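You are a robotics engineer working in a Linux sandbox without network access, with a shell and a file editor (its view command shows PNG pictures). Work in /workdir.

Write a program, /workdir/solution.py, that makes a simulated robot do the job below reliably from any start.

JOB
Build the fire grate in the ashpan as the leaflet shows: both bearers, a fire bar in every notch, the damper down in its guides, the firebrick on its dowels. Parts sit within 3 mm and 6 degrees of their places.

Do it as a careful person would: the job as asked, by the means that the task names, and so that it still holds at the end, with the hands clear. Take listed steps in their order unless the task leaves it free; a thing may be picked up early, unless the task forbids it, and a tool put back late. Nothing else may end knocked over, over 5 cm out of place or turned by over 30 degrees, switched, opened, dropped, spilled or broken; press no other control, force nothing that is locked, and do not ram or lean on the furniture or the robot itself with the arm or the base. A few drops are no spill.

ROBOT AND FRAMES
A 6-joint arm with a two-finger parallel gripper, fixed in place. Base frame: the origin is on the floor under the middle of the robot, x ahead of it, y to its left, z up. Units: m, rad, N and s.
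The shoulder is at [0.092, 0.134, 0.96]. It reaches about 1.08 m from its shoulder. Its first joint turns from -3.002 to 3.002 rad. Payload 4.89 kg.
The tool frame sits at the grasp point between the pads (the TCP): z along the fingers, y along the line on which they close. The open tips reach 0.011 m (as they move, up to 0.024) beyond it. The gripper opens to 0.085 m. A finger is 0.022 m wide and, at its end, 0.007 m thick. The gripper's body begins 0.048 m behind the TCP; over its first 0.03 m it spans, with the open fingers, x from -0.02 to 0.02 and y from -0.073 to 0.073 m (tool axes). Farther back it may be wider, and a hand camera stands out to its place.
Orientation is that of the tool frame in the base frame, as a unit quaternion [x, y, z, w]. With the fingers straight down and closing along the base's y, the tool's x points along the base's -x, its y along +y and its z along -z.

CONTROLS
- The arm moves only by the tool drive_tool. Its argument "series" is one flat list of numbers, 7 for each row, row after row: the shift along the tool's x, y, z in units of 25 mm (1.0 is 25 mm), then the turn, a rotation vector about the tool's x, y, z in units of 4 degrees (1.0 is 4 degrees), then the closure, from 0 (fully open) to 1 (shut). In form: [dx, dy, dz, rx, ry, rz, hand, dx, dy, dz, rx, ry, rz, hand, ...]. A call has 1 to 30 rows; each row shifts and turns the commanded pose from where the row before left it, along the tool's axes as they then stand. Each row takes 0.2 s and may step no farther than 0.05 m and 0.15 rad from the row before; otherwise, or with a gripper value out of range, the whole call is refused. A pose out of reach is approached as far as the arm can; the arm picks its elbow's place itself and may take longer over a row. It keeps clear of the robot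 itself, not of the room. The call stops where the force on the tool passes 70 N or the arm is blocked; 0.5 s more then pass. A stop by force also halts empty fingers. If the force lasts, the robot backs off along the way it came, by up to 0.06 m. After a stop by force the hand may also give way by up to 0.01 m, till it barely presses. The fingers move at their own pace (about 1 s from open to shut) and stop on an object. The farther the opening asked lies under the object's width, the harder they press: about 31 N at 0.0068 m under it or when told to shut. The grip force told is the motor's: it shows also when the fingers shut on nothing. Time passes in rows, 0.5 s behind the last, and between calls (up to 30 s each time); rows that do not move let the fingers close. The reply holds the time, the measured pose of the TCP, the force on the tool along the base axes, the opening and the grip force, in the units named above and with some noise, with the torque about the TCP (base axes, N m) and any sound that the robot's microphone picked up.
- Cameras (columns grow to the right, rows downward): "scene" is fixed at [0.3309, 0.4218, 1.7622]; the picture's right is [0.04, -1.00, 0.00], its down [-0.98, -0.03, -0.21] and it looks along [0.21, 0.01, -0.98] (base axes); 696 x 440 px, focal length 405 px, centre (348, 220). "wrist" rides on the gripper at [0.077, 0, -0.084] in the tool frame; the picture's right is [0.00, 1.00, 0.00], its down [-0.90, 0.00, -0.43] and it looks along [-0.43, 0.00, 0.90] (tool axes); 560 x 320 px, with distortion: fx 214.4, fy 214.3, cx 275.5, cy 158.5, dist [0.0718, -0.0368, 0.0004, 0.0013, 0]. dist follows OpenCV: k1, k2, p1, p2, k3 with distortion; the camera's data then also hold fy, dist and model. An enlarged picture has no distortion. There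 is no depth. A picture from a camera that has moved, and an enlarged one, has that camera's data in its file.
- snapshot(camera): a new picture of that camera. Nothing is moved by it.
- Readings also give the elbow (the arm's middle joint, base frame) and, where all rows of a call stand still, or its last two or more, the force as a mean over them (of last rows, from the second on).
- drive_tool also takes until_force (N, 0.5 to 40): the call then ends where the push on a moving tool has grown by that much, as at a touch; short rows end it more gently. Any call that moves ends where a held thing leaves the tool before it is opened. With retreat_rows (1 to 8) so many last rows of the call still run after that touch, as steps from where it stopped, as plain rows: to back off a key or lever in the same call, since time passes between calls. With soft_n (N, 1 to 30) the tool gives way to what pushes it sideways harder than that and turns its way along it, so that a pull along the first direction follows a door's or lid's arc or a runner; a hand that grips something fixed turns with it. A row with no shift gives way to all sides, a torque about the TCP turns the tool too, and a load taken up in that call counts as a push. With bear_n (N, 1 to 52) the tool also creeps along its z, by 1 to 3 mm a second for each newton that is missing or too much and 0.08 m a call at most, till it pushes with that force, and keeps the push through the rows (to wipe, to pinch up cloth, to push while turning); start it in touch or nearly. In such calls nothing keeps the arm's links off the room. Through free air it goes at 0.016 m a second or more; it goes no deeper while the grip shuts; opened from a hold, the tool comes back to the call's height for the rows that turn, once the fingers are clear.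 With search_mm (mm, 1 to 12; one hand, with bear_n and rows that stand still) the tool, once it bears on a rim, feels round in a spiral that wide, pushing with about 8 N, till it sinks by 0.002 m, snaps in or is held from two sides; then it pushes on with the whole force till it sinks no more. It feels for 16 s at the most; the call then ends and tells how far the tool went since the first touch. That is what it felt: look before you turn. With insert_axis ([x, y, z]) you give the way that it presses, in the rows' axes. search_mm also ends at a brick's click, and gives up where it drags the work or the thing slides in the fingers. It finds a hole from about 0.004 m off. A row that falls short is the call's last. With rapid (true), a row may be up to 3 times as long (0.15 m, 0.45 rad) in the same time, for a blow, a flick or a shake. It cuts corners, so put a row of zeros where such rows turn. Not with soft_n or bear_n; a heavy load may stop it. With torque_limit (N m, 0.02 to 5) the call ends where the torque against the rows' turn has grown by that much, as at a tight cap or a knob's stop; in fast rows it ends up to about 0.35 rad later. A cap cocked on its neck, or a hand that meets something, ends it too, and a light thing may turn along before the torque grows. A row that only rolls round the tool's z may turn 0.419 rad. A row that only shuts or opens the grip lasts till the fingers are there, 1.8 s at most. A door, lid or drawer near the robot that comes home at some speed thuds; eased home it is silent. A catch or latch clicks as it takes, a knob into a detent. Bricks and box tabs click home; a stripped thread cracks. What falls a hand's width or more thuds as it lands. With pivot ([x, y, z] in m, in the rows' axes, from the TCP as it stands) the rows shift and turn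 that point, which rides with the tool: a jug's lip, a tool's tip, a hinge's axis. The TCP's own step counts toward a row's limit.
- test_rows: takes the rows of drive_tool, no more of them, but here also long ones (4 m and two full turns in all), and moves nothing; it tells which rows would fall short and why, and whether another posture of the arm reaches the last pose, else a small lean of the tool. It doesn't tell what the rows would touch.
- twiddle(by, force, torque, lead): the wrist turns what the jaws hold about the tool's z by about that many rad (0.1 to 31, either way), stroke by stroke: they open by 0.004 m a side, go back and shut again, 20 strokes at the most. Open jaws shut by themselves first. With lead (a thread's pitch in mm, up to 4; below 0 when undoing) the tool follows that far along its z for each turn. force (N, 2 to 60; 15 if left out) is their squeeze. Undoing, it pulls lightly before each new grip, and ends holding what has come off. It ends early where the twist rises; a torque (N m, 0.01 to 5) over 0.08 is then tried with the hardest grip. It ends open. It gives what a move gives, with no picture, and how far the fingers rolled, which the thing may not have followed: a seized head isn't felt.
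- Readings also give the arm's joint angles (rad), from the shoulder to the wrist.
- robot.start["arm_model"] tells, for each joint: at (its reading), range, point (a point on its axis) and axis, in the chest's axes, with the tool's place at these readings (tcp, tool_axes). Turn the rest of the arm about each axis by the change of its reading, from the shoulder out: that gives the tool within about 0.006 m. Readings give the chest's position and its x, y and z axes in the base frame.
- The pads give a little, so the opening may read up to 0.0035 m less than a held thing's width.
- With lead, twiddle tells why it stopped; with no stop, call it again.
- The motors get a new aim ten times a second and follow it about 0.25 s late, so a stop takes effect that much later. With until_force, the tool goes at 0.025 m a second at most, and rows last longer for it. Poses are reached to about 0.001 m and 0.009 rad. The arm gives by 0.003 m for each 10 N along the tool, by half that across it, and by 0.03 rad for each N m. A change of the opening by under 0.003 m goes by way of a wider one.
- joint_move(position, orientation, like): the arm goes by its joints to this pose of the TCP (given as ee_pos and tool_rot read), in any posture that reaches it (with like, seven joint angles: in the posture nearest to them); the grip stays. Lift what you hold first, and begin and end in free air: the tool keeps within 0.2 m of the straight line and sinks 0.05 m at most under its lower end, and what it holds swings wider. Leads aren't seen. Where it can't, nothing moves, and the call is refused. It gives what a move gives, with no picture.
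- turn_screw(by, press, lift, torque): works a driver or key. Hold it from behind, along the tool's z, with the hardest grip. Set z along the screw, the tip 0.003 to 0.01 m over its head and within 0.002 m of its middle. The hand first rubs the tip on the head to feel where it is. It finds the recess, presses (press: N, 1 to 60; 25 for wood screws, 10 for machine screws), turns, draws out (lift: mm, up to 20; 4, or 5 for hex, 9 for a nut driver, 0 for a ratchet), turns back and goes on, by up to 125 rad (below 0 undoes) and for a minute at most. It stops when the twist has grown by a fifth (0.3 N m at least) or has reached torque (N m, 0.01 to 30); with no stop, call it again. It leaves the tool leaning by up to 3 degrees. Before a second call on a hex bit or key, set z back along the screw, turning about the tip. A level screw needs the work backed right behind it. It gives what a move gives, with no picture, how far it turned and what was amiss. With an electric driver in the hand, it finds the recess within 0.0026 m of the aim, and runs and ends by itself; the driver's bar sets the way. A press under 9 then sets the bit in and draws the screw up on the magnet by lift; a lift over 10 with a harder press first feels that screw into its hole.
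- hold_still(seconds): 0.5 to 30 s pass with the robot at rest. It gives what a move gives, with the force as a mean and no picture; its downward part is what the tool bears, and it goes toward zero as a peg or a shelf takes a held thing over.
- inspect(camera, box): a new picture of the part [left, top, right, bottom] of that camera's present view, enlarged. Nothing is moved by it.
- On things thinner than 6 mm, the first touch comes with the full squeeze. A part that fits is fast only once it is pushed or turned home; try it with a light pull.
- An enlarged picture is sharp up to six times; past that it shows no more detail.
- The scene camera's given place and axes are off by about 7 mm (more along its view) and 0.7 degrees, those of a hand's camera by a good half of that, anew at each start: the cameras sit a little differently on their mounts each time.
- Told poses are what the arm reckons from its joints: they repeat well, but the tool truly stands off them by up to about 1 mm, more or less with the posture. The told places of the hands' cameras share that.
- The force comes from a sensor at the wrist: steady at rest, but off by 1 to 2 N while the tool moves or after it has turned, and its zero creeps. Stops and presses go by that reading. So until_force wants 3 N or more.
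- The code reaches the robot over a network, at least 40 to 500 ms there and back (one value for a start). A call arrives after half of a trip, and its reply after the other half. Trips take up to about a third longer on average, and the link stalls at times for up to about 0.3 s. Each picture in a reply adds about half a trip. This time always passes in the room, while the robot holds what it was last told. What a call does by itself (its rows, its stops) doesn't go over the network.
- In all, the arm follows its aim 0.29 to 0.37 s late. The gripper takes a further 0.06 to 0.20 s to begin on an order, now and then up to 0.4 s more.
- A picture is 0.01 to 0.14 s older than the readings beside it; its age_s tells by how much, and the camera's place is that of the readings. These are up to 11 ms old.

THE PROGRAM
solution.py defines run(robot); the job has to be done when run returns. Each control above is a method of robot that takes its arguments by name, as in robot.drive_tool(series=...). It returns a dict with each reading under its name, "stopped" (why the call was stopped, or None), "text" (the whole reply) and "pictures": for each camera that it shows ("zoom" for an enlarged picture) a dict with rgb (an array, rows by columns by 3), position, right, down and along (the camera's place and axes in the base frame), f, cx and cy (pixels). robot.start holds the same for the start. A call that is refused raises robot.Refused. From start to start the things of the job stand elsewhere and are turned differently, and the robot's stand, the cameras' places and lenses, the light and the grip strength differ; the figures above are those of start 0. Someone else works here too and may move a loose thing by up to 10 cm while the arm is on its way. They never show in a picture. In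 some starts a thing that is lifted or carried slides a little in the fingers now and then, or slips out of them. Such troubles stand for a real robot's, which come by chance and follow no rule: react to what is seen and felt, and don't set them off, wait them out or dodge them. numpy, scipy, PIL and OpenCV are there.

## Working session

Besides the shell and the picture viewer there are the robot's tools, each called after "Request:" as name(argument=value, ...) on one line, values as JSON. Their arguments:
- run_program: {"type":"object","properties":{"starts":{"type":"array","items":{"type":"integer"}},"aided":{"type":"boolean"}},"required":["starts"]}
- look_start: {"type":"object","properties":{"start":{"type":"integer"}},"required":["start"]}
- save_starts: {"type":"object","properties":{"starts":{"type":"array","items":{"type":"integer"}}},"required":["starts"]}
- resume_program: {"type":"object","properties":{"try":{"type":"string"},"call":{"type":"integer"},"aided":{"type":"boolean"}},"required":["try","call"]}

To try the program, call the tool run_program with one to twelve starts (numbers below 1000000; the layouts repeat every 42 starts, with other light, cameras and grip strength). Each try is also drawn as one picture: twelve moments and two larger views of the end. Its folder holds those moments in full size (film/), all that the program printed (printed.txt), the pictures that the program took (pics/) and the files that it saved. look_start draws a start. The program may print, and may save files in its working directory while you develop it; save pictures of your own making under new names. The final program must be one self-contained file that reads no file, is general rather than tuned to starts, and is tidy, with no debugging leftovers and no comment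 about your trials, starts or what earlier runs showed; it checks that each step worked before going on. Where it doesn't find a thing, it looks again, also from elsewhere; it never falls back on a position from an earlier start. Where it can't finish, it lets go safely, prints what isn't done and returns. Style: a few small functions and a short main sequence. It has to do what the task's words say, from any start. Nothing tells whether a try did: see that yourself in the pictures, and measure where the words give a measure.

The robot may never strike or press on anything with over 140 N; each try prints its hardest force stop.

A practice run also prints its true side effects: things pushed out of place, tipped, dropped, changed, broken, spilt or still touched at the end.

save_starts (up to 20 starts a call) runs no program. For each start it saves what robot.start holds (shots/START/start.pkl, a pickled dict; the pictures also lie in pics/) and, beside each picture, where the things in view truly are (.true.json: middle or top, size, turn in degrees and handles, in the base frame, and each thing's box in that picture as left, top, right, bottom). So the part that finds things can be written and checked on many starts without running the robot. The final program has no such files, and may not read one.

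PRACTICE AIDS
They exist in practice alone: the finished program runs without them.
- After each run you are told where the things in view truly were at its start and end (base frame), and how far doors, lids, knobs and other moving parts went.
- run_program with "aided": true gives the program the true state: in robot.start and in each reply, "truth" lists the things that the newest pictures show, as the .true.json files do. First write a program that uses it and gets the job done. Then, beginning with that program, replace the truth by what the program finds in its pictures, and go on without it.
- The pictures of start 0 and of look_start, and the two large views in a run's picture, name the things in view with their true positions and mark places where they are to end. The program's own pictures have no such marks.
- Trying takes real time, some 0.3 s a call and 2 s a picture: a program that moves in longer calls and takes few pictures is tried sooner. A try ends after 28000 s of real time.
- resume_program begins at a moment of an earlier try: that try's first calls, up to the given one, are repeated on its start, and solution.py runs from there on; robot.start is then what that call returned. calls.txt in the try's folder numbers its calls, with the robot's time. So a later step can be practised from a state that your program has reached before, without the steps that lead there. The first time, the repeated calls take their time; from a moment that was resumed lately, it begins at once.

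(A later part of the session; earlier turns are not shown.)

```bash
            pick(bench, part, move)
            put(bench, part, move)
            examine(bench, part)
        except Setback as setback:
            print(f"{part.name}: {setback}")
            part.pose, part.known = bench.arm.tool, False
    raise Stuck(f"the {part.name} does not go into its place")


def run(robot):
    bench = Bench(robot)
    hook(bench)  #dbg
    try:
        survey(bench)
        find(bench, bench.parts[-1])
        for part in bench.parts:
            install(bench, part)
    except (Stuck, Setback) as trouble:
        print(f"Stopped: {trouble}.")
    bench.park()
    missing = [part.name for part in bench.parts if not part.seated()]
    print("Not in place: " + ", ".join(missing) if missing else "The fire grate is built.")
E
cat > src/z_dev.py <<'E'


# ---- development harness
import pickle, time, traceback
np.set_printoptions(precision=2, suppress=True, linewidth=200)
DEV = dict(log=[], out=None, bench=None, truth=None, t0=time.time(), time=0)

def hook(bench): DEV['bench'] = bench

def fmt(a):
    if isinstance(a, np.ndarray) and a.shape == (4, 4): return '<%s|%s>' % (' '.join('%.1f' % v for v in a[:3, 3]), ' '.join('%.1f' % v for v in turn_of(a)))
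    if isinstance(a, (float, np.floating)): return '%.3f' % a
    return str(a)

def note(*a, part=None):
    s = '[%d/%d #%d] ' % (time.time() - DEV['t0'], DEV['time'], len(DEV['log']) - 1) + ' '.join(fmt(x) for x in a)
    if part is not None and DEV['truth']:
        B = inv(DEV['bench'].board.pose)
        c = [(carry(B, 1000 * np.array(t['centre']))[0] - part.pose[:3, 3], t) for t in DEV['truth'] if t['name'] == part.name]
        if c:
            d, t = min(c, key=lambda x: norm(x[0]))
            s += ' TRUE-est %s yaw %s tilt %s/%.0f' % (d.round(1), t['yaw'] + 45, t['tilt'], np.degrees(np.arccos(min(part.pose[2, 2], 1))))
    if DEV['out']: print(s, file=DEV['out'], flush=True)
    else: print(s)

class Logged:
    def __init__(s, robot): s._r = robot; s.start = robot.start; s.Refused = robot.Refused; DEV['log'].append(('start', {}, robot.start))
    def __getattr__(s, name):
        def call(**k):
            r = getattr(s._r, name)(**k); DEV['log'].append((name, k, r)); DEV['truth'] = r.get('truth'); DEV['time'] = r.get('time', DEV['time'])
            if r.get('stopped') and 'as much as was asked' not in r['stopped']: note('STOP', r['stopped'])
            return r
        return call

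main_run = run

def run(robot):
    DEV['out'] = open('dbg.txt', 'w'); DEV['t0'] = time.time()
    try: (globals().get('test_run') or main_run)(Logged(robot))
    except Exception: print(traceback.format_exc()[-900:])
    finally:
        pickle.dump(DEV['log'], open('log.pkl', 'wb')); print('real', round(time.time() - DEV['t0']))
E
cat > build.py <<'E'
import sys,glob
core=''.join(open(f).read() for f in sorted(glob.glob('/workdir/src/[a-y]_*.py')))
dev=core+open('/workdir/src/z_dev.py').read()
open('/workdir/dev.py','w').write(dev)
mode=sys.argv[1] if len(sys.argv)>1 else 'dev'
if mode=='final': out=''.join(l for l in core.splitlines(True) if not l.rstrip().endswith('#dbg'))
elif mode=='dev': out=dev
elif mode=='none': sys.exit()
else: out=dev+'\n'+open(mode).read()
open('/workdir/solution.py','w').write(out)
E
python3 build.py; cat > t_board.py <<'E'
from dev import *
import json,dev
class R:
    def __init__(s,d): s.start=d
    def snapshot(s,camera): return s.start
dev.note=lambda *a,**k: print(' '.join(fmt(x) for x in a),end=' ')
for s in range(30):
    d=pickle.load(open(f'shots/{s}/start.pkl','rb'));t=json.load(open(f'shots/{s}/pics/000_scene.true.json'))['things']
    dm=[x for x in t if x['name']=='damper plate'][0];T=pose(1000*np.array(dm['centre']),(0,0,-45))@at(-300,-65,-32)
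    b=Bench(R(d));t0=time.time();print(s,end=' ');find_board(b);find_leaflet(b);print('err',fmt(inv(T)@b.board.pose),round(time.time()-t0,1))
E
python3 t_board.py
```

```text
0 board 0.763 <649.5 386.7 749.0|0.0 0.0 -45.4> leaflet 0.609 <11.5 326.7 0.0|0.0 0.0 -11.5> err <5.7 -2.0 0.0|0.0 0.0 -0.4> 1.4
1 board 0.878 <670.4 429.4 749.0|0.0 0.0 -45.2> leaflet 0.764 <-1.3 295.8 0.0|0.0 0.0 -3.9> err <-9.0 -7.3 0.0|0.0 0.0 -0.2> 1.5
2 board 0.931 <609.1 349.7 749.0|0.0 0.0 -45.4> leaflet 0.669 <41.0 343.6 0.0|0.0 0.0 1.1> err <3.3 -7.2 0.0|0.0 0.0 -0.4> 1.5
3 board 0.847 <767.7 412.3 749.0|0.0 0.0 -45.7> leaflet 0.712 <73.5 348.8 0.0|0.0 0.0 -5.8> err <21.7 -0.7 0.0|0.0 0.0 -0.7> 1.5
4 board 0.860 <754.8 366.7 749.0|0.0 0.0 -45.5> leaflet 0.683 <76.5 293.8 0.0|0.0 0.0 7.6> err <-5.4 8.1 0.0|0.0 0.0 -0.5> 1.6
5 board 0.861 <616.2 357.2 749.0|0.0 0.0 -44.7> leaflet 0.806 <-20.0 327.8 0.0|0.0 0.0 11.3> err <3.0 3.0 0.0|0.0 0.0 0.3> 1.8
6 board 0.898 <682.8 426.3 749.0|0.0 0.0 -44.4> leaflet 0.638 <-49.4 280.0 0.0|0.0 0.0 3.2> err <1.9 -0.7 0.0|0.0 0.0 0.6> 1.6
7 board 0.892 <709.9 325.2 749.0|0.0 0.0 -45.6> leaflet 0.682 <-70.9 337.9 0.0|0.0 0.0 14.5> err <-7.7 -3.5 0.0|0.0 0.0 -0.6> 1.3
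8 board 0.889 <682.2 292.6 749.0|0.0 0.0 -45.1> leaflet 0.797 <37.0 335.3 0.0|0.0 0.0 -3.9> err <-4.3 4.7 0.0|0.0 0.0 -0.1> 1.5
9 board 0.876 <687.3 512.2 749.0|0.0 0.0 -44.3> leaflet 0.701 <39.3 356.1 0.0|0.0 0.0 17.3> err <-6.1 13.7 0.0|0.0 0.0 0.7> 1.9
10 board 0.905 <714.9 471.4 749.0|0.0 0.0 -45.9> leaflet 0.657 <75.1 305.4 0.0|0.0 0.0 3.3> err <-7.9 3.7 0.0|0.0 0.0 -0.9> 2.1
11 board 0.789 <645.6 342.2 749.0|0.0 0.0 -44.1> leaflet 0.662 <-52.4 312.4 0.0|0.0 0.0 -14.2> err <-15.1 13.2 0.0|0.0 0.0 0.9> 2.1
12 board 0.887 <685.4 419.8 749.0|0.0 0.0 -44.4> leaflet 0.729 <64.2 325.7 0.0|0.0 0.0 -14.4> err <8.4 -3.5 0.0|0.0 0.0 0.6> 2.1
13 board 0.785 <730.8 327.8 749.0|0.0 0.0 -46.0> leaflet 0.607 <-39.7 347.1 0.0|0.0 0.0 11.7> err <5.1 13.1 0.0|0.0 0.0 -1.0> 1.9
14 board 0.899 <672.7 298.8 749.0|0.0 0.0 -45.0> leaflet 0.721 <-22.0 343.1 0.0|0.0 0.0 -3.3> err <-15.5 2.4 0.0|0.0 0.0 -0.0> 1.7
15 board 0.921 <780.2 439.9 749.0|0.0 0.0 -45.0> leaflet 0.713 <-52.5 295.6 0.0|0.0 0.0 -3.5> err <10.9 27.6 0.0|0.0 0.0 -0.0> 1.8
16 board 0.908 <672.5 366.3 749.0|0.0 0.0 -44.9> leaflet 0.666 <116.3 282.9 0.0|0.0 0.0 -0.5> err <-13.1 -0.2 0.0|0.0 0.0 0.1> 1.9
17 board 0.787 <785.0 418.5 749.0|0.0 0.0 -44.7> leaflet 0.788 <-81.6 288.8 0.0|0.0 0.0 -4.5> err <-21.3 15.9 0.0|0.0 0.0 0.3> 2.0
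18 board 0.755 <635.4 378.8 749.0|0.0 0.0 -45.1> leaflet 0.648 <-4.2 343.3 0.0|0.0 0.0 2.1> err <1.4 -17.6 0.0|0.0 0.0 -0.1> 2.0
19 board 0.872 <615.9 339.6 749.0|0.0 0.0 -45.4> leaflet 0.676 <-96.7 324.4 0.0|0.0 0.0 11.3> err <15.2 -9.6 0.0|0.0 0.0 -0.4> 1.9
20 board 0.938 <717.2 460.3 749.0|0.0 0.0 -44.5> leaflet 0.628 <-83.4 310.8 0.0|0.0 0.0 11.1> err <1.5 -2.5 0.0|0.0 0.0 0.5> 1.9
21 board 0.761 <674.1 304.1 749.0|0.0 0.0 -45.9> leaflet 0.673 <-1.2 338.2 0.0|0.0 0.0 4.4> err <-18.2 7.2 0.0|0.0 0.0 -0.9> 2.0
22 board 0.902 <720.3 385.3 749.0|0.0 0.0 -44.7> leaflet 0.655 <-118.8 295.3 0.0|0.0 0.0 7.0> err <6.5 -3.2 0.0|0.0 0.0 0.3> 1.8
23 board 0.783 <525.5 348.2 749.0|0.0 0.0 -44.6> leaflet 0.801 <12.7 330.2 0.0|0.0 0.0 6.6> err <-4.6 -17.2 0.0|0.0 0.0 0.4> 2.0
24 board 0.793 <598.9 342.6 749.0|0.0 0.0 -45.2> leaflet 0.646 <-11.2 349.7 0.0|0.0 0.0 2.3> err <1.1 -19.5 0.0|0.0 0.0 -0.2> 1.9
25 board 0.901 <706.1 398.8 749.0|0.0 0.0 -45.5> leaflet 0.821 <38.8 316.1 0.0|0.0 0.0 -2.3> err <-13.0 -3.7 0.0|0.0 0.0 -0.5> 1.6
26 board 0.906 <684.4 301.8 749.0|0.0 0.0 -45.4> leaflet 0.640 <77.6 324.6 0.0|0.0 0.0 -3.0> err <-9.3 12.9 0.0|0.0 0.0 -0.4> 1.8
27 board 0.857 <663.5 427.9 749.0|0.0 0.0 -44.9> leaflet 0.671 <13.7 352.9 0.0|0.0 0.0 -6.5> err <-12.8 -13.2 0.0|0.0 0.0 0.1> 1.6
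28 board 0.790 <722.7 331.0 749.0|0.0 0.0 -45.0> leaflet 0.647 <74.6 348.3 0.0|0.0 0.0 -12.8> err <-2.9 9.6 0.0|0.0 0.0 -0.0> 1.8
29 board 0.882 <687.3 225.5 749.0|0.0 0.0 -45.8> leaflet 0.718 <-35.1 296.4 0.0|0.0 0.0 -3.2> err <-3.5 11.2 0.0|0.0 0.0 -0.8> 1.6
```

```bash
cd /workdir && ls -la . src && cat src/a_geometry.py
```

```text
.:
total 176
drwxr-xr-x  7 agent agent  4096 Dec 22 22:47 .
drwxr-xr-x 22 root  root   4096 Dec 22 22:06 ..
-rw-r--r--  1 agent agent  2344 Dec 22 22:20 base.py
-rw-r--r--  1 agent agent   467 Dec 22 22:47 build.py
-rw-r--r--  1 agent agent 50094 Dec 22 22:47 dev.py
-rw-r--r--  1 agent agent  5158 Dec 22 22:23 eng.py
-rw-r--r--  1 agent agent  2144 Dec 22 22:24 g.pkl
-rw-r--r--  1 agent agent  2107 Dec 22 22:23 geo0.py
-rw-r--r--  1 agent agent  3768 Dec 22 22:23 geo1.py
-rw-r--r--  1 agent agent   646 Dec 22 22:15 mont.py
drwxr-xr-x  2 agent agent  4096 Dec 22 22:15 pics
drwxr-xr-x 16 agent agent  4096 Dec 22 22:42 runs
drwxr-xr-x 32 agent agent  4096 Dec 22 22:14 shots
-rw-r--r--  1 agent agent 50094 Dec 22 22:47 solution.py
drwxr-xr-x  2 agent agent  4096 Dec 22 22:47 src
drwxr-xr-x  3 agent agent  4096 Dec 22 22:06 start0
-rw-r--r--  1 agent agent   462 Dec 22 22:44 t.py
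-rw-r--r--  1 agent agent   585 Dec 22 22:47 t_board.py
-rw-r--r--  1 agent agent   208 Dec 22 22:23 x23.npy

src:
total 68
drwxr-xr-x 2 agent agent  4096 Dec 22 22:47 .
drwxr-xr-x 7 agent agent  4096 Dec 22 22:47 ..
-rw-r--r-- 1 agent agent  8052 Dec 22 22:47 a_geometry.py
-rw-r--r-- 1 agent agent 13001 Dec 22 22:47 b_vision.py
-rw-r--r-- 1 agent agent  9390 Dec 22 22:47 c_plan.py
-rw-r--r-- 1 agent agent  3063 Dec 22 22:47 d_arm.py
-rw-r--r-- 1 agent agent 14628 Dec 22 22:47 e_job.py
-rw-r--r-- 1 agent agent  1960 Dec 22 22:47 z_dev.py
"""Builds the fire grate: both bearers, the bars from the middle outward, the damper, the firebrick.

Things are found by fitting the edges of their shapes to the pictures. Each part is picked up, measured in
the fingers, lowered by feel and checked in its place; one that lies wrongly is set down and gripped anew.
Lengths are in mm and angles in degrees. Poses are 4x4 matrices in the frame of the board's top: x along it
from the bars to the damper's stand, y toward the leaflet.
"""
from functools import lru_cache

import cv2
import numpy as np
from numpy.linalg import inv, norm
from scipy.spatial import ConvexHull
from scipy.spatial.transform import Rotation

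UP = np.array([0.0, 0.0, 1.0])
RANDOM = np.random.default_rng(0)


class Stuck(Exception):
    """The job cannot go on."""


class Setback(Exception):
    """A step went wrong and has to be begun anew."""


# ---------------------------------------------------------------- poses

def pose(shift=(0, 0, 0), turn=(0, 0, 0)):
    """Poses from origins and rotation vectors."""
    shift, turn = np.broadcast_arrays(shift, turn)
    T = np.tile(np.eye(4), shift.shape[:-1] + (1, 1))
    T[..., :3, :3] = Rotation.from_rotvec(np.radians(turn).reshape(-1, 3)).as_matrix().reshape(turn.shape + (3,))
    T[..., :3, 3] = shift
    return T


def at(x=0, y=0, z=0):
    return pose(shift=np.stack(np.broadcast_arrays(x, y, z), -1))


def turned(x=0, y=0, z=0):
    return pose(turn=np.stack(np.broadcast_arrays(x, y, z), -1))


def frame(x, y, z, origin):
    return pose(origin, turn_of(np.column_stack([x, y, z])))


def turn_of(T):
    return Rotation.from_matrix(T[..., :3, :3]).as_rotvec(degrees=True)


def carry(T, points):
    return points @ T[..., :3, :3].swapaxes(-1, -2) + T[..., None, :3, 3]


def apart(A, B):
    """The distance and the angle between poses."""
    return norm(A[..., :3, 3] - B[..., :3, 3], axis=-1), norm(turn_of(inv(A) @ B), axis=-1)


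def unit(v):
    return v / (norm(v, axis=-1, keepdims=True) + 1e-9)


def grid(*values):
    return [g.ravel() for g in np.meshgrid(*values)]


# ---------------------------------------------------------------- shapes

def prism(outline, axis, low, high):
    """The corners of a convex outline drawn out along an axis."""
    return np.array([np.insert(np.array(p, float), axis, h) for h in (low, high) for p in outline])


def box(x0, x1, y0, y1, z0, z1):
    return prism([(x0, y0), (x1, y0), (x1, y1), (x0, y1)], 2, z0, z1)


def mirrored(solids, *axes):
    for axis in axes:
        solids = solids + [s * (1 - 2 * np.eye(3)[axis]) for s in solids]
    return solids


class Shape:
    """A union of convex prisms, with points along its edges, their tangents and the two faces' normals."""

    def __init__(self, solids, spacing=2.0):
        self.solids = solids
        self.planes = [np.unique(ConvexHull(s).equations.round(7), axis=0) for s in solids]
        self.corners = np.vstack(solids)
        self.size = np.ptp(self.corners, axis=0)
        rows = []
        for solid, planes in zip(solids, self.planes):
            n = len(solid) // 2
            for i in range(n):
                for a, b in solid[[[i, (i + 1) % n], [n + i, n + (i + 1) % n], [i, n + i]]]:
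                    faces = planes[abs(planes @ np.append((a + b) / 2, 1)) < 1e-3, :3]
                    count = int(norm(b - a) / spacing)
                    rows += [(a + (b - a) * (k + 0.5) / count, unit(b - a), faces[0], faces[-1]) for k in range(count)]
        points, tangents, n1, n2 = np.array(rows).transpose(1, 0, 2)
        real = sum(self.contains(points + 0.2 * way) for way in (n1 - n2, n2 - n1, n1 + n2)) % 2 == 0
        self.points, self.tangents, self.normals = points[real], tangents[real], (n1[real], n2[real])

    def contains(self, points):
        return np.any([(points @ p[:, :3].T + p[:, 3]).max(-1) < 0 for p in self.planes], axis=0)


class Thing:
    def __init__(self, shape=None, place=None):
        self.shape = shape
        self.pose = at() if place is None else place


class Part(Thing):
    """entry: how far above its seat it first meets the grate; fall: how far above it may be let go."""

    def __init__(self, name, shape, stand, seat, entry, fall):
        super().__init__(shape, stand)
        self.name, self.stand, self.entry, self.fall = name, stand, entry, fall
        self.seats = seat @ turned(z=[0, 180])
        self.known = stand is not None

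    def seated(self):
        distance, angle = apart(self.pose, self.seats)
        return self.known and distance.min() < 2.2 and angle.min() < 4.5


TOOTH = np.array([(-2.7, 4.5), (2.7, 4.5), (2.7, 12.7), (0.7, 16.5), (-0.7, 16.5), (-2.7, 12.7)])
BEARER = Shape([box(-3, 3, -59, 59, -9.5, 4.5), prism([(-50, -9.5), (-46, -16.5), (46, -16.5), (50, -9.5)], 0, -3, 3)]
               + [prism(TOOTH + (13 * (k - 3.5), 0), 0, -3, 3) for k in range(8)])
BAR = Shape([box(-76, 76, -3.5, 3.5, -5, 14), prism([(-46, -5), (-37, -14), (37, -14), (46, -5)], 1, -3.5, 3.5)], 1.7)
DAMPER = Shape([box(-2, 2, -28, 28, -32, 26), box(-4, 4, -11.8, 11.8, 19.5, 32)], 1.0)
BRICK = Shape([box(-11, 11, -34, 34, -26, 26)])
BRICK_HOLES = np.array([(0, -18, -26), (0, 18, -26)])

PAN_RIM = mirrored([prism([(0, 21.5), (46.5, 21.5), (46.5, 30.5), (44.5, 33.5), (0, 33.5)], 1, 51, 54),
                    prism([(88, 21.5), (53.5, 21.5), (53.5, 30.5), (55.5, 33.5), (88, 33.5)], 1, 51, 54)], 0, 1)
PAN_WALLS = mirrored([box(-88, 88, 51, 54, 0, 21.5), box(-88, -85, 22, 51, 3.5, 33.5), box(85, 88, 0, 51, 0, 33.5)], 1)
PAN_GUIDES = mirrored([box(-96, -93, 22, 32, 0, 33.5), box(-93, -88, 28.6, 32, 0, 31.5)], 1)
PAN_BASE = [box(-88, 85, -51, 51, 0, 3.5), box(-93, -88, -28.6, 28.6, 0, 3.5), box(88.4, 112, -35.8, 35.8, 0, 29.5)]
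PAN = Thing(Shape(PAN_RIM + PAN_WALLS + PAN_GUIDES + PAN_BASE), at(0, 35))

BAR_STANDS = [(-245, y) for y in (40, 0, 80, -40, 120, -80, -120)]
BEARER_STANDS = [(180, 20), (230, 20)]
DAMPER_STAND = (300, 65)
STANDS = Thing(Shape([s + (*p, 0) for p in BAR_STANDS for s in mirrored([box(54, 66, 3.8, 9, 0, 13.5)], 0, 1)]
                     + [s + (*p, 0) for p in BEARER_STANDS for s in mirrored([box(3.3, 9, 30, 42, 0, 10.6)], 0, 1)]
                     + [s + (*DAMPER_STAND, 0) for s in mirrored([box(2.6, 10, -22, 22, 0, 15.8)], 0)]))
BOARD = Thing(Shape([box(-350, 350, -150, 150, -9, 0)], 5))
BOARD_HEIGHT = 749
LEAFLET = Shape([prism([(-96, -9), (45, 256), (96, -9)], 0, -210, 210)], 5)


def leaflet_steps():
    """The parts in the order of the leaflet."""
    bearers = [Part("grate bearer", BEARER, at(*stand, 16.5), PAN.pose @ at(x, 0, 31), 19, 2)
               for stand, x in zip(BEARER_STANDS, (-50, 50))]
    bars = [Part("fire bar", BAR, at(*stand, 14), PAN.pose @ at(0, 13 * notch, 41), 21, 11)
            for stand, notch in zip(BAR_STANDS, (0, 1, -1, 2, -2, 3, -3))]
    return [*bearers, *bars,
            Part("damper plate", DAMPER, at(*DAMPER_STAND, 32), PAN.pose @ at(-90.6, 0, 35.5), 30, 12),
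            Part("firebrick", BRICK, None, PAN.pose @ at(100.3, 0, 55.5), 8, 1)]


def tip_reach(opening):
    """How far the fingertips stand beyond the tool's origin; they swing on links."""
    return np.sqrt(57.15 ** 2 - (opening / 2 - 5.6) ** 2) - 32.75


@lru_cache(None)
def fingers(opening):
    y, z = opening / 2, tip_reach(opening)
    links = prism([(y, z - 38), (y + 31, z - 42), (68 + y / 8, -72), (60, -95), (0, -95)], 0, -19, 19)
    return Shape(mirrored([box(-11, 11, y, y + 7, z - 38, z), box(-8, 8, y + 7, y + 14, z - 42, z - 4.5), links], 1))


@lru_cache(None)
def hand_points(width):
    """Points on the hand with its camera, both shut on that width and opened from it."""
    body = Shape([box(-39, 39, -39, 39, -290, -100), box(-55, -30, -18, 18, -125, -83),
                  box(60, 102, -16, 16, -120, -81)], 8)
    jaws = [fingers(width), fingers(width + PLAY)]
    return np.vstack([body.points, body.corners] + [j.corners for j in jaws] + [j.points[::7] for j in jaws]
                     + [j.points[j.points[:, 2] > j.points[:, 2].max() - 6] for j in jaws])


PLAY = 10
```

```bash
cd /workdir && cat src/b_vision.py
```

```text
# ---------------------------------------------------------------- pictures

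def depth_map(things, eye, f, centre, size):
    """The depth of the nearest thing at each pixel of a pinhole camera."""
    nearness = np.full(size, 1e-9)
    for thing in things:
        T = inv(eye) @ thing.pose
        for solid, planes in zip(thing.shape.solids, thing.shape.planes):
            corners = carry(T, solid)
            pixels = f * corners[:, :2] / np.maximum(corners[:, 2:], 1) + centre
            (u0, v0), (u1, v1) = np.clip([pixels.min(0), pixels.max(0) + 2], 0, size[::-1]).astype(int)
            u, v = (np.arange(u0, u1) - centre[0]) / f, (np.arange(v0, v1)[:, None] - centre[1]) / f
            front, back = 1.0, 0.0
            for n, height in zip(planes[:, :3] @ T[:3, :3].T, planes @ inv(T)[:, 3] + 1e-6):
                crossing = -n[0] / height * u - (n[1] * v + n[2]) / height
                front, back = (np.minimum(front, crossing), back) if height > 0 else (front, np.maximum(back, crossing))
            patch = nearness[v0:v1, u0:u1]
            np.maximum(patch, np.where(front > back, front, 0), out=patch)
    return 1 / nearness


def widened(image, radius):
    return cv2.dilate(image, cv2.getStructuringElement(cv2.MORPH_ELLIPSE, (2 * radius + 1,) * 2))


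class View:
    """A picture with its camera's place. mount corrects that camera, drift this one picture."""

    def __init__(self, picture, board, mount, hand=()):
        self.told = frame(picture["right"], picture["down"], picture["along"], 1000 * np.array(picture["position"]))
        self.board, self.mount, self.drift, self.hand = board, mount, Thing(), list(hand)
        self.f, self.centre = picture["f"], np.array([picture["cx"], picture["cy"]]) - 0.5
        self.image = cv2.GaussianBlur(np.log(picture["rgb"].astype(np.float32) + 20), (0, 0), 0.7)
        self.size = self.image.shape[:2]

    @property
    def eye(self):
        return self.drift.pose @ inv(self.board.pose) @ self.told @ self.mount.pose

    def project(self, T, points):
        """The pixels and depths of points of a thing at pose T."""
        seen = carry(inv(self.eye) @ T, points)
        return self.f * seen[..., :2] / np.maximum(seen[..., 2:], 1) + self.centre, seen[..., 2]

    def shows(self, pixels):
        u, v = pixels[..., 0], pixels[..., 1]
        return (u > 3) & (v > 3) & (u < self.size[1] - 4) & (v < self.size[0] - 4)

    def cells(self, pixels):
        return tuple(np.clip(pixels[..., 1 - k] + 0.5, 0, self.size[k] - 1).astype(int) for k in (0, 1))

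    def sample(self, pixels):
        return cv2.remap(self.image, pixels.astype(np.float32), None, cv2.INTER_LINEAR, borderMode=cv2.BORDER_REPLICATE)

    def depth(self, things):
        return widened(depth_map([*things, *self.hand], self.eye, self.f, self.centre, self.size), 1)

    def edges(self, thing, depth):
        """The thing's edge points that are in sight, with their pixels and their normals in the picture."""
        shape, eye = thing.shape, (inv(thing.pose) @ self.eye)[:3, 3]
        pixels, distance = self.project(thing.pose, shape.points)
        facing = np.any([((eye - shape.points) * n).sum(1) > 0 for n in shape.normals], axis=0)
        seen = facing & self.shows(pixels) & (distance < depth[self.cells(pixels)] + 1)
        way = unit(self.project(thing.pose, shape.points + shape.tangents)[0] - pixels)
        return shape.points[seen], pixels[seen], way[seen, ::-1] * (1, -1)

    def match(self, pixels, normals, reach):
        """How far along each normal the picture's nearest good edge lies, and how clear it is (0 to 1)."""
        steps = np.arange(-int(2 * reach) - 3, int(2 * reach) + 4)
        line = pixels[:, None] + steps[:, None] * normals[:, None]
        side = (normals[:, ::-1] * (1, -1))[:, None]
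        profile = np.mean([self.sample(line + k * side) for k in (-1.5, 0, 1.5)], axis=0)
        slope = norm(profile[:, 2:] - profile[:, :-2], axis=2)
        before, here, after = slope[:, :-2], slope[:, 1:-1], slope[:, 2:]
        peak = (here >= before) & (here > after)
        offset = peak * (steps[2:-2] + 0.5 * (after - before) / np.maximum(2 * here - before - after, 1e-6))
        clear = peak * here ** 2 / (here ** 2 + 0.1 ** 2)
        best = np.arange(len(pixels)), (clear * np.exp(-0.5 * (offset / reach) ** 2)).argmax(1)
        return offset[best], clear[best]

    def scale(self, T):
        """Pixels to a mm at that place."""
        return self.f / max((inv(self.eye) @ T)[2, 3], 80)


def matches(views, things, others, reach):
    """For each view and thing: its edge points in sight, and the picture's edges within reach of them."""
    for view in views:
        depth = view.depth([*things, *others])
        for thing in things:
            points, pixels, normals = view.edges(thing, depth)
            if len(points):
                offset, clear = view.match(pixels, normals, max(reach * view.scale(thing.pose), 1.3))
                yield view, thing, points, pixels + offset[:, None] * normals, normals, clear


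def misfit(found):
    return np.concatenate([((view.project(thing.pose, points)[0] - pixels) * normals).sum(1)
                           for view, thing, points, pixels, normals, _ in found])


def fit(views, things, others, free, reaches=(2, 1, 0.5, 0.3)):
    """Moves the poses in free, {thing: (mm, degrees) of doubt}, till the things' edges meet the pictures'.

    Returns the share of the edges that do."""
    starts = [thing.pose for thing in free]
    doubt = np.concatenate([np.broadcast_to(d, 3) for pair in free.values() for d in pair])
    x = np.zeros(len(doubt))

    def errors(x):
        steps = (x * doubt).reshape(-1, 6)
        for thing, start, step in zip(free, starts, pose(steps[:, :3], steps[:, 3:])):
            thing.pose = start @ step
        return misfit(found)

    for reach in reaches:
        found = list(matches(views, things, others, reach))
        if not found:
            return 0.0
        clear = np.concatenate([m[-1] for m in found])
        error = errors(x)
        slope = np.array([(errors(x + 1e-4 * e) - error) / 1e-4 for e in np.eye(len(x))])
        for _ in range(6):
            weighted = slope * 0.5 * clear / (1 + (error / max(reach, 0.7)) ** 2)
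            x = x - np.linalg.solve(weighted @ slope.T + np.eye(len(x)), weighted @ error + x)
            error = errors(x)
    return np.mean((clear > 0.25) & (abs(error) < 1.5))


class Evidence:
    """Rates many poses of a shape at once by those edges of a view that the known things don't explain."""
    WAYS, NEUTRAL = 12, 0.3

    def __init__(self, view, known, place):
        self.view, self.depth, self.scale = view, view.depth(known), view.scale(place)
        smooth = cv2.GaussianBlur(view.image, (0, 0), 0.7)
        du, dv = (cv2.Sobel(smooth, -1, *order, scale=0.25) for order in ((1, 0), (0, 1)))
        slope = np.array([norm(du * np.cos(a) + dv * np.sin(a), axis=2) for a in np.arange(self.WAYS) * np.pi / self.WAYS])
        slope = np.maximum(slope - 1.5 * np.roll(slope, self.WAYS // 2, axis=0), 0).astype(np.float32)
        slope = np.array([np.maximum(s - cv2.GaussianBlur(s, (0, 0), 3), 0) for s in slope])
        explained = np.zeros(slope.shape, np.uint8)
        for thing in known:
            _, pixels, normals = view.edges(thing, self.depth)
            for k in (-1, 0, 1):
                explained[((self.way(normals) + k) % self.WAYS, *view.cells(pixels))] = 1
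        cap = np.where([widened(e, 2) for e in explained], self.NEUTRAL, 1)
        self.clear, self.spread = np.minimum(slope ** 2 / (slope ** 2 + 0.035 ** 2), cap).astype(np.float32), {}

    def way(self, normals):
        return np.rint(np.arctan2(normals[..., 1], normals[..., 0]) * self.WAYS / np.pi).astype(int) % self.WAYS

    def near_edges(self, reach):
        if reach not in self.spread:
            maps, fade = self.clear, np.float32(np.exp(-1 / (reach * self.scale)))
            for _ in range(int(3 * reach * self.scale)):
                maps = np.maximum(maps, [fade * widened(m, 1) for m in maps])
            self.spread[reach] = maps - self.NEUTRAL
        return self.spread[reach]

    def rate(self, shape, poses, reach, count):
        some = np.linspace(0, len(shape.points) - 1, count).astype(int)
        points = shape.points[some]
        eye = np.einsum("nji,nj->ni", poses[:, :3, :3], self.view.eye[:3, 3] - poses[:, :3, 3])
        first, second = (eye @ n[some].T > (points * n[some]).sum(1) for n in shape.normals)
        pixels, distance = self.view.project(poses, points)
        along = self.view.project(poses, points + shape.tangents[some])[0] - pixels
        cells = self.view.cells(pixels)
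        weight = ((first ^ second) + 0.5 * (first & second)) * np.hypot(along[..., 0], along[..., 1]) * distance
        seen = self.view.shows(pixels) & (distance < self.depth[cells] + reach + 1)
        near = self.near_edges(reach)[((self.way(along) + self.WAYS // 2) % self.WAYS, *cells)]
        return (near * weight * seen).mean(1) / self.view.f


def best_of(rate, poses, count):
    score = np.concatenate([rate(poses[i:i + 4000]) for i in range(0, len(poses), 4000)])
    return poses[np.argsort(-score)[:count]]


def climb(rate, poses, shift, turn, rounds=10):
    """Betters each pose by ever smaller random steps; the best comes first."""
    for size in np.geomspace(1, 0.2, rounds):
        steps = RANDOM.normal(0, size, (len(poses), 24, 6)) * (RANDOM.random((len(poses), 24, 6)) < 0.6)
        steps[:, 0] = 0
        tried = poses[:, None] @ pose(steps[..., :3] * shift, steps[..., 3:] * turn)
        score = rate(tried.reshape(-1, 4, 4)).reshape(len(poses), -1)
        poses = tried[np.arange(len(poses)), score.argmax(1)]
    return poses[np.argsort(-score.max(1))]


def find_sheet(view, colour, corners, poses):
    """The pose at which a rectangle has most of a colour (weights of red, green, blue) over its surround."""
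    tint = cv2.GaussianBlur(view.image @ np.float32(colour), (0, 0), 1.5)
    share = np.linspace(0.05, 0.95, 12)[:, None, None]
    sides = np.roll(corners, -1, axis=0) - corners

    def rate(poses, gap):
        inner, outer = (view.project(poses, (corners + share * sides + d * unit(np.roll(sides, -1, axis=0))).reshape(-1, 3))[0]
                        for d in (gap, -gap))
        step = np.tanh(tint[view.cells(inner)] - tint[view.cells(outer)])
        return np.where(view.shows(inner) & view.shows(outer), step, 0.2).mean(1)

    poses = best_of(lambda p: rate(p, 20), poses, 40)
    for gap in (12, 4):
        poses = climb(lambda p: rate(p, gap), poses, (gap, gap, 0), (0, 0, gap / 5))
    return poses[0], rate(poses[:1], 8)[0]


def resting_poses(shape, ground, spot, radius, count):
    """Random poses of a shape lying about a spot: on one of its faces, or leaning."""
    faces = pose(turn=Rotation.create_group("O").as_rotvec(degrees=True))
    faces = faces[abs(faces[:, 2, :3]) @ shape.size < 100]
    lean = RANDOM.normal(0, 1, (count, 3)) * (RANDOM.random((count, 1)) < 0.4) * np.minimum(12 * swing(shape), 25)
    x, y = (spot[:2] + RANDOM.uniform(-radius, radius, (count, 2))).T
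    poses = at(x, y) @ turned(z=RANDOM.uniform(0, 360, count)) @ RANDOM.choice(faces, count) @ pose(turn=lean)
    poses[:, 2, 3] = ground.overlap(poses, shape.points[::len(shape.points) // 40])
    return poses


def swing(shape):
    """The turn about each of its axes that moves the shape's far corners by a mm."""
    return np.degrees(2 / np.sqrt(norm(shape.size) ** 2 - shape.size ** 2))


def search(shape, evidence, poses):
    """The pose of the shape that the views bear out best, starting from these guesses, and its rating."""
    def rate(reach, count, some=evidence):
        return lambda poses: np.mean([e.rate(shape, poses, reach, count) for e in some], axis=0)

    poses = best_of(rate(5, 50, evidence[:1]), poses, 30000)
    poses = climb(rate(4, 100), best_of(rate(5, 100), poses, 300), 4, 5 * swing(shape))
    poses = climb(rate(2, 200), poses[:40], 2, 2.5 * swing(shape))
    flips = pose(turn=Rotation.create_group("O").as_rotvec(degrees=True))
    flips = flips[norm(abs(flips[:, :3, :3]) @ shape.size - shape.size, axis=1) < 40]
    poses = climb(rate(2, 200), (poses[:4, None] @ flips).reshape(-1, 4, 4), 3, 2.5 * swing(shape))
    poses = climb(rate(1, 400), poses[:12], 0.8, swing(shape))
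    return poses[0], rate(1, 400)(poses[:1])[0]


def holes_seen(views, brick):
    """Above 0 where the underside of a brick at that pose shows its two holes, below 0 where it shows none."""
    score = 0.0
    for view in views:
        facing = unit((inv(brick) @ view.eye)[:3, 3] - BRICK_HOLES.mean(0)) @ -UP
        pixels = view.project(brick, BRICK_HOLES + np.array([(0, 0, 0), (0, 7, 0), (0, -7, 0)])[:, None])[0]
        if facing > 0.15 and view.shows(pixels).all():
            hole, *beside = view.sample(pixels).mean(2)
            score += facing * np.mean(np.min(beside, axis=0) - hole - 0.06)
    return score
```

```bash
cd /workdir && cat src/c_plan.py src/d_arm.py
```

```text
# ---------------------------------------------------------------- planning

SHOULDER = np.array([60.0, 0.0, 960.0])
STRETCH = 810
DOWNWARD = turned(y=180)
CAMERA = frame((0, 1, 0), (-0.9028, 0, -0.4301), (-0.4301, 0, 0.9028), (77, 0, -84))


class Ground:
    """The height of the topmost thing over each mm of the table."""
    ORIGIN, SIZE, FAR = np.array([700, 600]), (1200, 1400), 1e6

    def __init__(self, things, margin=0):
        depth = depth_map(things, at(z=self.FAR) @ turned(x=180), self.FAR, self.ORIGIN, self.SIZE)
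        self.height = widened(np.maximum(self.FAR - depth, -BOARD.shape.size[2]).astype(np.float32), margin)

    def under(self, points):
        u, v = self.ORIGIN[0] + points[..., 0] + 0.5, self.ORIGIN[1] - points[..., 1] + 0.5
        return self.height[np.clip(v, 0, self.SIZE[0] - 1).astype(int), np.clip(u, 0, self.SIZE[1] - 1).astype(int)]

    def overlap(self, poses, points):
        """How far each pose has to rise for the points that it carries to be clear."""
        batches = (carry(poses[i:i + 1000], points) for i in range(0, len(poses) + 1, 1000))
        return np.concatenate([(self.under(p) - p[..., 2]).max(1) for p in batches])


def lean_of(tools):
    return np.degrees(np.arccos(np.clip(-tools[..., 2, 2], -1, 1)))


class Reach:
    """Which tool poses the arm can take."""

    def __init__(self, board):
        self.board = board

    @property
    def shoulder(self):
        return carry(inv(self.board.pose), SHOULDER)[0]

    def bearing(self, point):
        way = point - self.shoulder
        return np.degrees(np.arctan2(way[..., 1], way[..., 0]))

    def joints(self, tools):
        """The places of the three wrist joints, from the forearm's end to the hand, and the hand's roll."""
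        third = tools[:, :3, 3] - 242 * tools[:, :3, 2]
        radius = norm((third - self.shoulder)[:, :2], axis=1)
        heading = np.radians(self.bearing(third)) - np.arcsin(134 / np.maximum(radius, 135))
        side = np.stack([-np.sin(heading), np.cos(heading), 0 * heading], -1)
        link = unit(np.cross(tools[:, :3, 2], side))
        roll = np.degrees(np.arccos(np.clip(-(link * tools[:, :3, 0]).sum(1), -1, 1)))
        return np.stack([third - 100 * link - 134 * side, third - 100 * link, third]), roll

    def stretch(self, tools):
        return norm(self.joints(tools)[0][0] - self.shoulder, axis=1)

    def eased(self, tools, limit, headroom=0):
        """The poses, leant outward about the fingertips as far as the arm's length needs, up to a limit."""
        tips = carry(tools, np.array([0, 0, 20.0]))[:, 0]
        axis, result = unit(np.cross(tips - self.shoulder, UP)), tools.copy()
        for angle in np.arange(0.5, limit + 0.1, 0.5):
            far = self.stretch(at(z=headroom) @ result) > STRETCH
            if far.any():
                result[far] = pose(tips[far], angle * axis[far]) @ pose(-tips[far]) @ tools[far]
        return result

    def cost(self, tools, ground, headroom=0):
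        """How awkward each pose is; endless where the arm can't take it or its wrist would touch something."""
        joints, roll = self.joints(tools)
        lean, stretch = lean_of(tools), self.stretch(at(z=headroom) @ tools)
        skin = joints[:, :, None] + np.array([(0, 0, -75), (70, 0, -45), (-70, 0, -45), (0, 70, -45), (0, -70, -45)])
        free = (ground.under(skin) < skin[..., 2]).all((0, 2))
        free &= norm((tools @ CAMERA)[:, :3, 3] - joints[0], axis=1) > 135
        able = free & (stretch <= STRETCH) & (stretch > 250) & (roll < 160) & (lean < 62)
        return np.where(able, lean / 15 + (lean / 40) ** 2 + roll / 120, np.inf)


def pad_contact(shape, axis, held):
    """The area on which the pads hold the shape at these poses in the hand, and that area's middle on it."""
    x, z = grid(np.arange(-10.5, 11), tip_reach(shape.size[axis]) - np.arange(0.5, 37))
    plane = np.delete(np.arange(3), axis)
    cells = np.stack(np.meshgrid(*[np.arange(-150, 150, 0.5) + 0.25] * 2, indexing="ij"), -1)
    pad = carry(inv(held), np.column_stack([x, 0 * x, z]))
    i, j = np.moveaxis(np.clip(2 * pad[..., plane] + 300, 0, 599).astype(int), -1, 0)
    left, right = (shape.contains(np.insert(cells, axis, side * (shape.size[axis] / 2 - 0.2), axis=-1))[i, j]
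                   for side in (-1, 1))
    both = (left & right)[..., None]
    return np.sqrt(both.sum((1, 2)) * (left | right).sum(1)), (pad * both).sum(1) / np.maximum(both.sum(1), 1)


def way_out(tool):
    """Upward, as nearly as the plane of the pads allows, scaled to a rise of 1."""
    way = UP - tool[:3, 1] * tool[2, 1]
    return way / way[2]


class Grips:
    """The ways to grip a shape where it lies, with the fingers closing along one of its axes."""

    def __init__(self, shape, place, axis, side, reach, ground):
        self.width, across = int(shape.size[axis]), side * place[:3, axis]
        down = unit(across * across[2] - UP)
        middle = frame(np.cross(across, down), across, down, place[:3, 3])
        top = carry(inv(middle) @ place, shape.corners)[:, 2].min()
        lean, shift, depth = grid(np.arange(-60, 61, 7.5), [-40, -28, -19.5, *np.arange(-13, 14, 3.25), 19.5, 28, 40],
                                  [*(top + np.array([6, 9, 11, 15, 24])), 4, 12])
        tools = (middle @ at(shift, 0, depth - 11 * abs(np.sin(np.radians(lean)))) @ turned(y=lean)
                 @ at(z=-tip_reach(self.width)))
        picks = reach.eased(tools, 3, 30)
        rise = np.maximum(ground.overlap(picks, hand_points(self.width)) + 1, 0)
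        raised = pose(rise[:, None] * way_out(middle))
        picks, held = raised @ picks, inv(raised @ tools) @ place
        area, contact = pad_contact(shape, axis, held)
        x, _, z = np.moveaxis(carry(held, shape.points[::4]), -1, 0)
        clear = ~((z < -76) | ((z < -43) & (abs(x) < 25))).any(1)
        for height in (0, 10, 25):
            clear &= ground.overlap(pose(height * way_out(middle)) @ picks, hand_points(self.width)) < 0
        cost = reach.cost(picks, ground, 25) + 0.5 * apart(picks, tools)[1] + 0.5 * (rise > 0)
        good = clear & (area > 8) & np.isfinite(cost)
        self.picks, self.held, self.area, self.contact = picks[good], held[good], area[good], contact[good]
        self.cost = cost[good] + 60 / np.sqrt(self.area) + self.sag(place)

    def sag(self, place):
        """How hard the shape's weight twists it in each grip."""
        return 3 * norm(self.contact @ place[:2, :3].T, axis=1) / np.sqrt(self.area)


class Move:
    def __init__(self, cost, pick, width, held, target):
        self.cost, self.pick, self.width, self.held, self.target = cost, pick, width, held, target


class Planner:
    """Chooses how to grip a part and where to take it: to its seat, or to a rest from which it can get there."""

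    def __init__(self, part, others, reach):
        self.part, self.reach, self.ground = part, reach, Ground(others, 1)
        self.rests = self.free_rests(Ground(others, 20))

    def free_rests(self, ground):
        shape = self.part.shape
        faces = pose(turn=Rotation.create_group("O").as_rotvec(degrees=True))
        faces[:, 2, 3] = abs(faces[:, 2, :3]) @ shape.size / 2
        x, yaw = grid([-60, 40, 140, 240], [0, 45])
        rests = ((at(x, -85) @ turned(z=yaw))[:, None] @ faces).reshape(-1, 4, 4)
        rests = rests[ground.overlap(rests, shape.points) < 0.5]
        if shape is DAMPER:
            rests = np.concatenate([rests[abs(rests[:, 2, 0]) > 0.9], self.part.stand @ turned(z=[0, 180])])
        return rests

    def best_move(self, all_grips, target, fall, headroom):
        moves = []
        for grips in all_grips:
            tools = target @ inv(grips.held)
            cost = grips.cost + grips.sag(target) + self.reach.cost(tools, self.ground, headroom)
            able = np.flatnonzero(np.isfinite(cost))
            short = np.maximum(self.ground.overlap(tools[able], hand_points(grips.width)) + 1, 0)
            cost[able] += np.where(short <= fall, 0.1 * short, np.inf)
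            if np.isfinite(cost).any():
                k = cost.argmin()
                moves.append(Move(cost[k], grips.picks[k], grips.width, grips.held[k], target))
        return sorted(moves, key=lambda m: m.cost)[:1]

    def plan(self, place, rests_allowed):
        """The first move on the way from that place to the seat, or None."""
        part, shape = self.part, self.part.shape
        grips = [Grips(shape, place, axis, side, self.reach, self.ground) for axis in range(3) for side in (1, -1)
                 if shape.size[axis] < 75 and abs(place[2, axis]) < 0.8]
        direct = [m for seat in part.seats for m in self.best_move(grips, seat, part.fall, part.entry + 8)]
        if direct or not rests_allowed:
            return min(direct, key=lambda m: m.cost, default=None)
        steps = [m for rest in self.rests for m in self.best_move(grips, rest, 0.5, 25)]
        steps.sort(key=lambda m: m.cost + 20 * self.moves_left(m.target))
        return next((m for m in steps[:6] if self.plan(m.target, rests_allowed - 1)), None)

    def moves_left(self, rest):
        """A rough count: the hand turns a part by a quarter at a time, and only about an axis that it spans."""
        if abs(rest[2, 2]) > 0.9:
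            return 1 if rest[2, 2] > 0 else 3
        return 2 if self.part.shape.size[abs(rest[2, :2]).argmin()] < 75 else 3


# ---------------------------------------------------------------- the arm

class Arm:
    """Drives the tool to poses in the board's frame, keeping track of the commanded pose."""

    def __init__(self, robot, board):
        self.robot, self.board, self.closure, self.holding = robot, board, 0.0, None
        self.read(robot.start)
        self.aim = self.told

    def read(self, reply):
        self.told = pose(1000 * np.array(reply["ee_pos"]), Rotation.from_quat(reply["tool_rot"]).as_rotvec(degrees=True))
        self.opening = 1000 * reply["width"]

    @property
    def tool(self):
        return inv(self.board.pose) @ self.told

    def send(self, rows, **options):
        """One call of drive_tool; returns why it stopped, if it did."""
        reply = self.robot.drive_tool(series=[float(x) for row in rows for x in (*row, self.closure)], **options)
        self.read(reply)
        stopped = reply["stopped"] or ""
        if self.holding and ("left the tool" in stopped or self.opening < self.holding / 2 - 1):
            self.holding, self.aim = None, self.told
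            raise Setback("the part slipped out of the fingers")
        return stopped

    def rows_to(self, tool, stride):
        goal = self.board.pose @ tool
        shift, turn = goal[:3, 3] - self.aim[:3, 3], turn_of(inv(self.aim) @ goal)
        count = int(max(norm(shift) / stride, norm(turn) / 8)) + 1
        axes = (self.aim @ pose(turn=np.arange(count)[:, None] * turn / count))[:, :3, :3]
        self.aim = goal
        return [(*(shift @ R / count / 25), *(turn / count / 4)) for R in axes]

    def move(self, *tools, stride=35):
        """Goes through free air."""
        rows = [row for tool in tools for row in self.rows_to(tool, stride)] + [(0,) * 6]
        stopped = any(self.send(rows[i:i + 30]) for i in range(0, len(rows), 30))
        slack = inv(self.aim) @ self.told
        if stopped or norm(slack[:3, 3]) > 4:
            self.aim = self.told
            raise Setback("the arm did not get where it should")
        self.aim = self.aim @ pose(0.2 * slack[:3, 3], 0.2 * turn_of(slack))

    def feel(self, tool, force=5, stride=5):
        """Goes toward a pose till it meets that force; returns how far short it ended."""
        start = self.aim[:3, 3]
        rows = self.rows_to(tool, stride)
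        way = unit(self.aim[:3, 3] - start)
        stopped = any(self.send(rows[i:i + 30], until_force=force) for i in range(0, len(rows), 30))
        short = (self.aim - self.told)[:3, 3] @ way
        if stopped:
            self.aim = pose(-short * way) @ self.aim
            if apart(self.aim, self.told)[1] > 0.7:
                self.aim = self.told
        return short

    def open(self, opening):
        self.holding, self.closure = None, 1 - min(opening, 85) / 85
        self.send([(0,) * 6])

    def grip(self, width):
        self.open(0)
        if not width - 4.5 < self.opening < width + 3:
            self.open(width + PLAY)
            raise Setback("the fingers did not close on the part")
        self.holding = width
```

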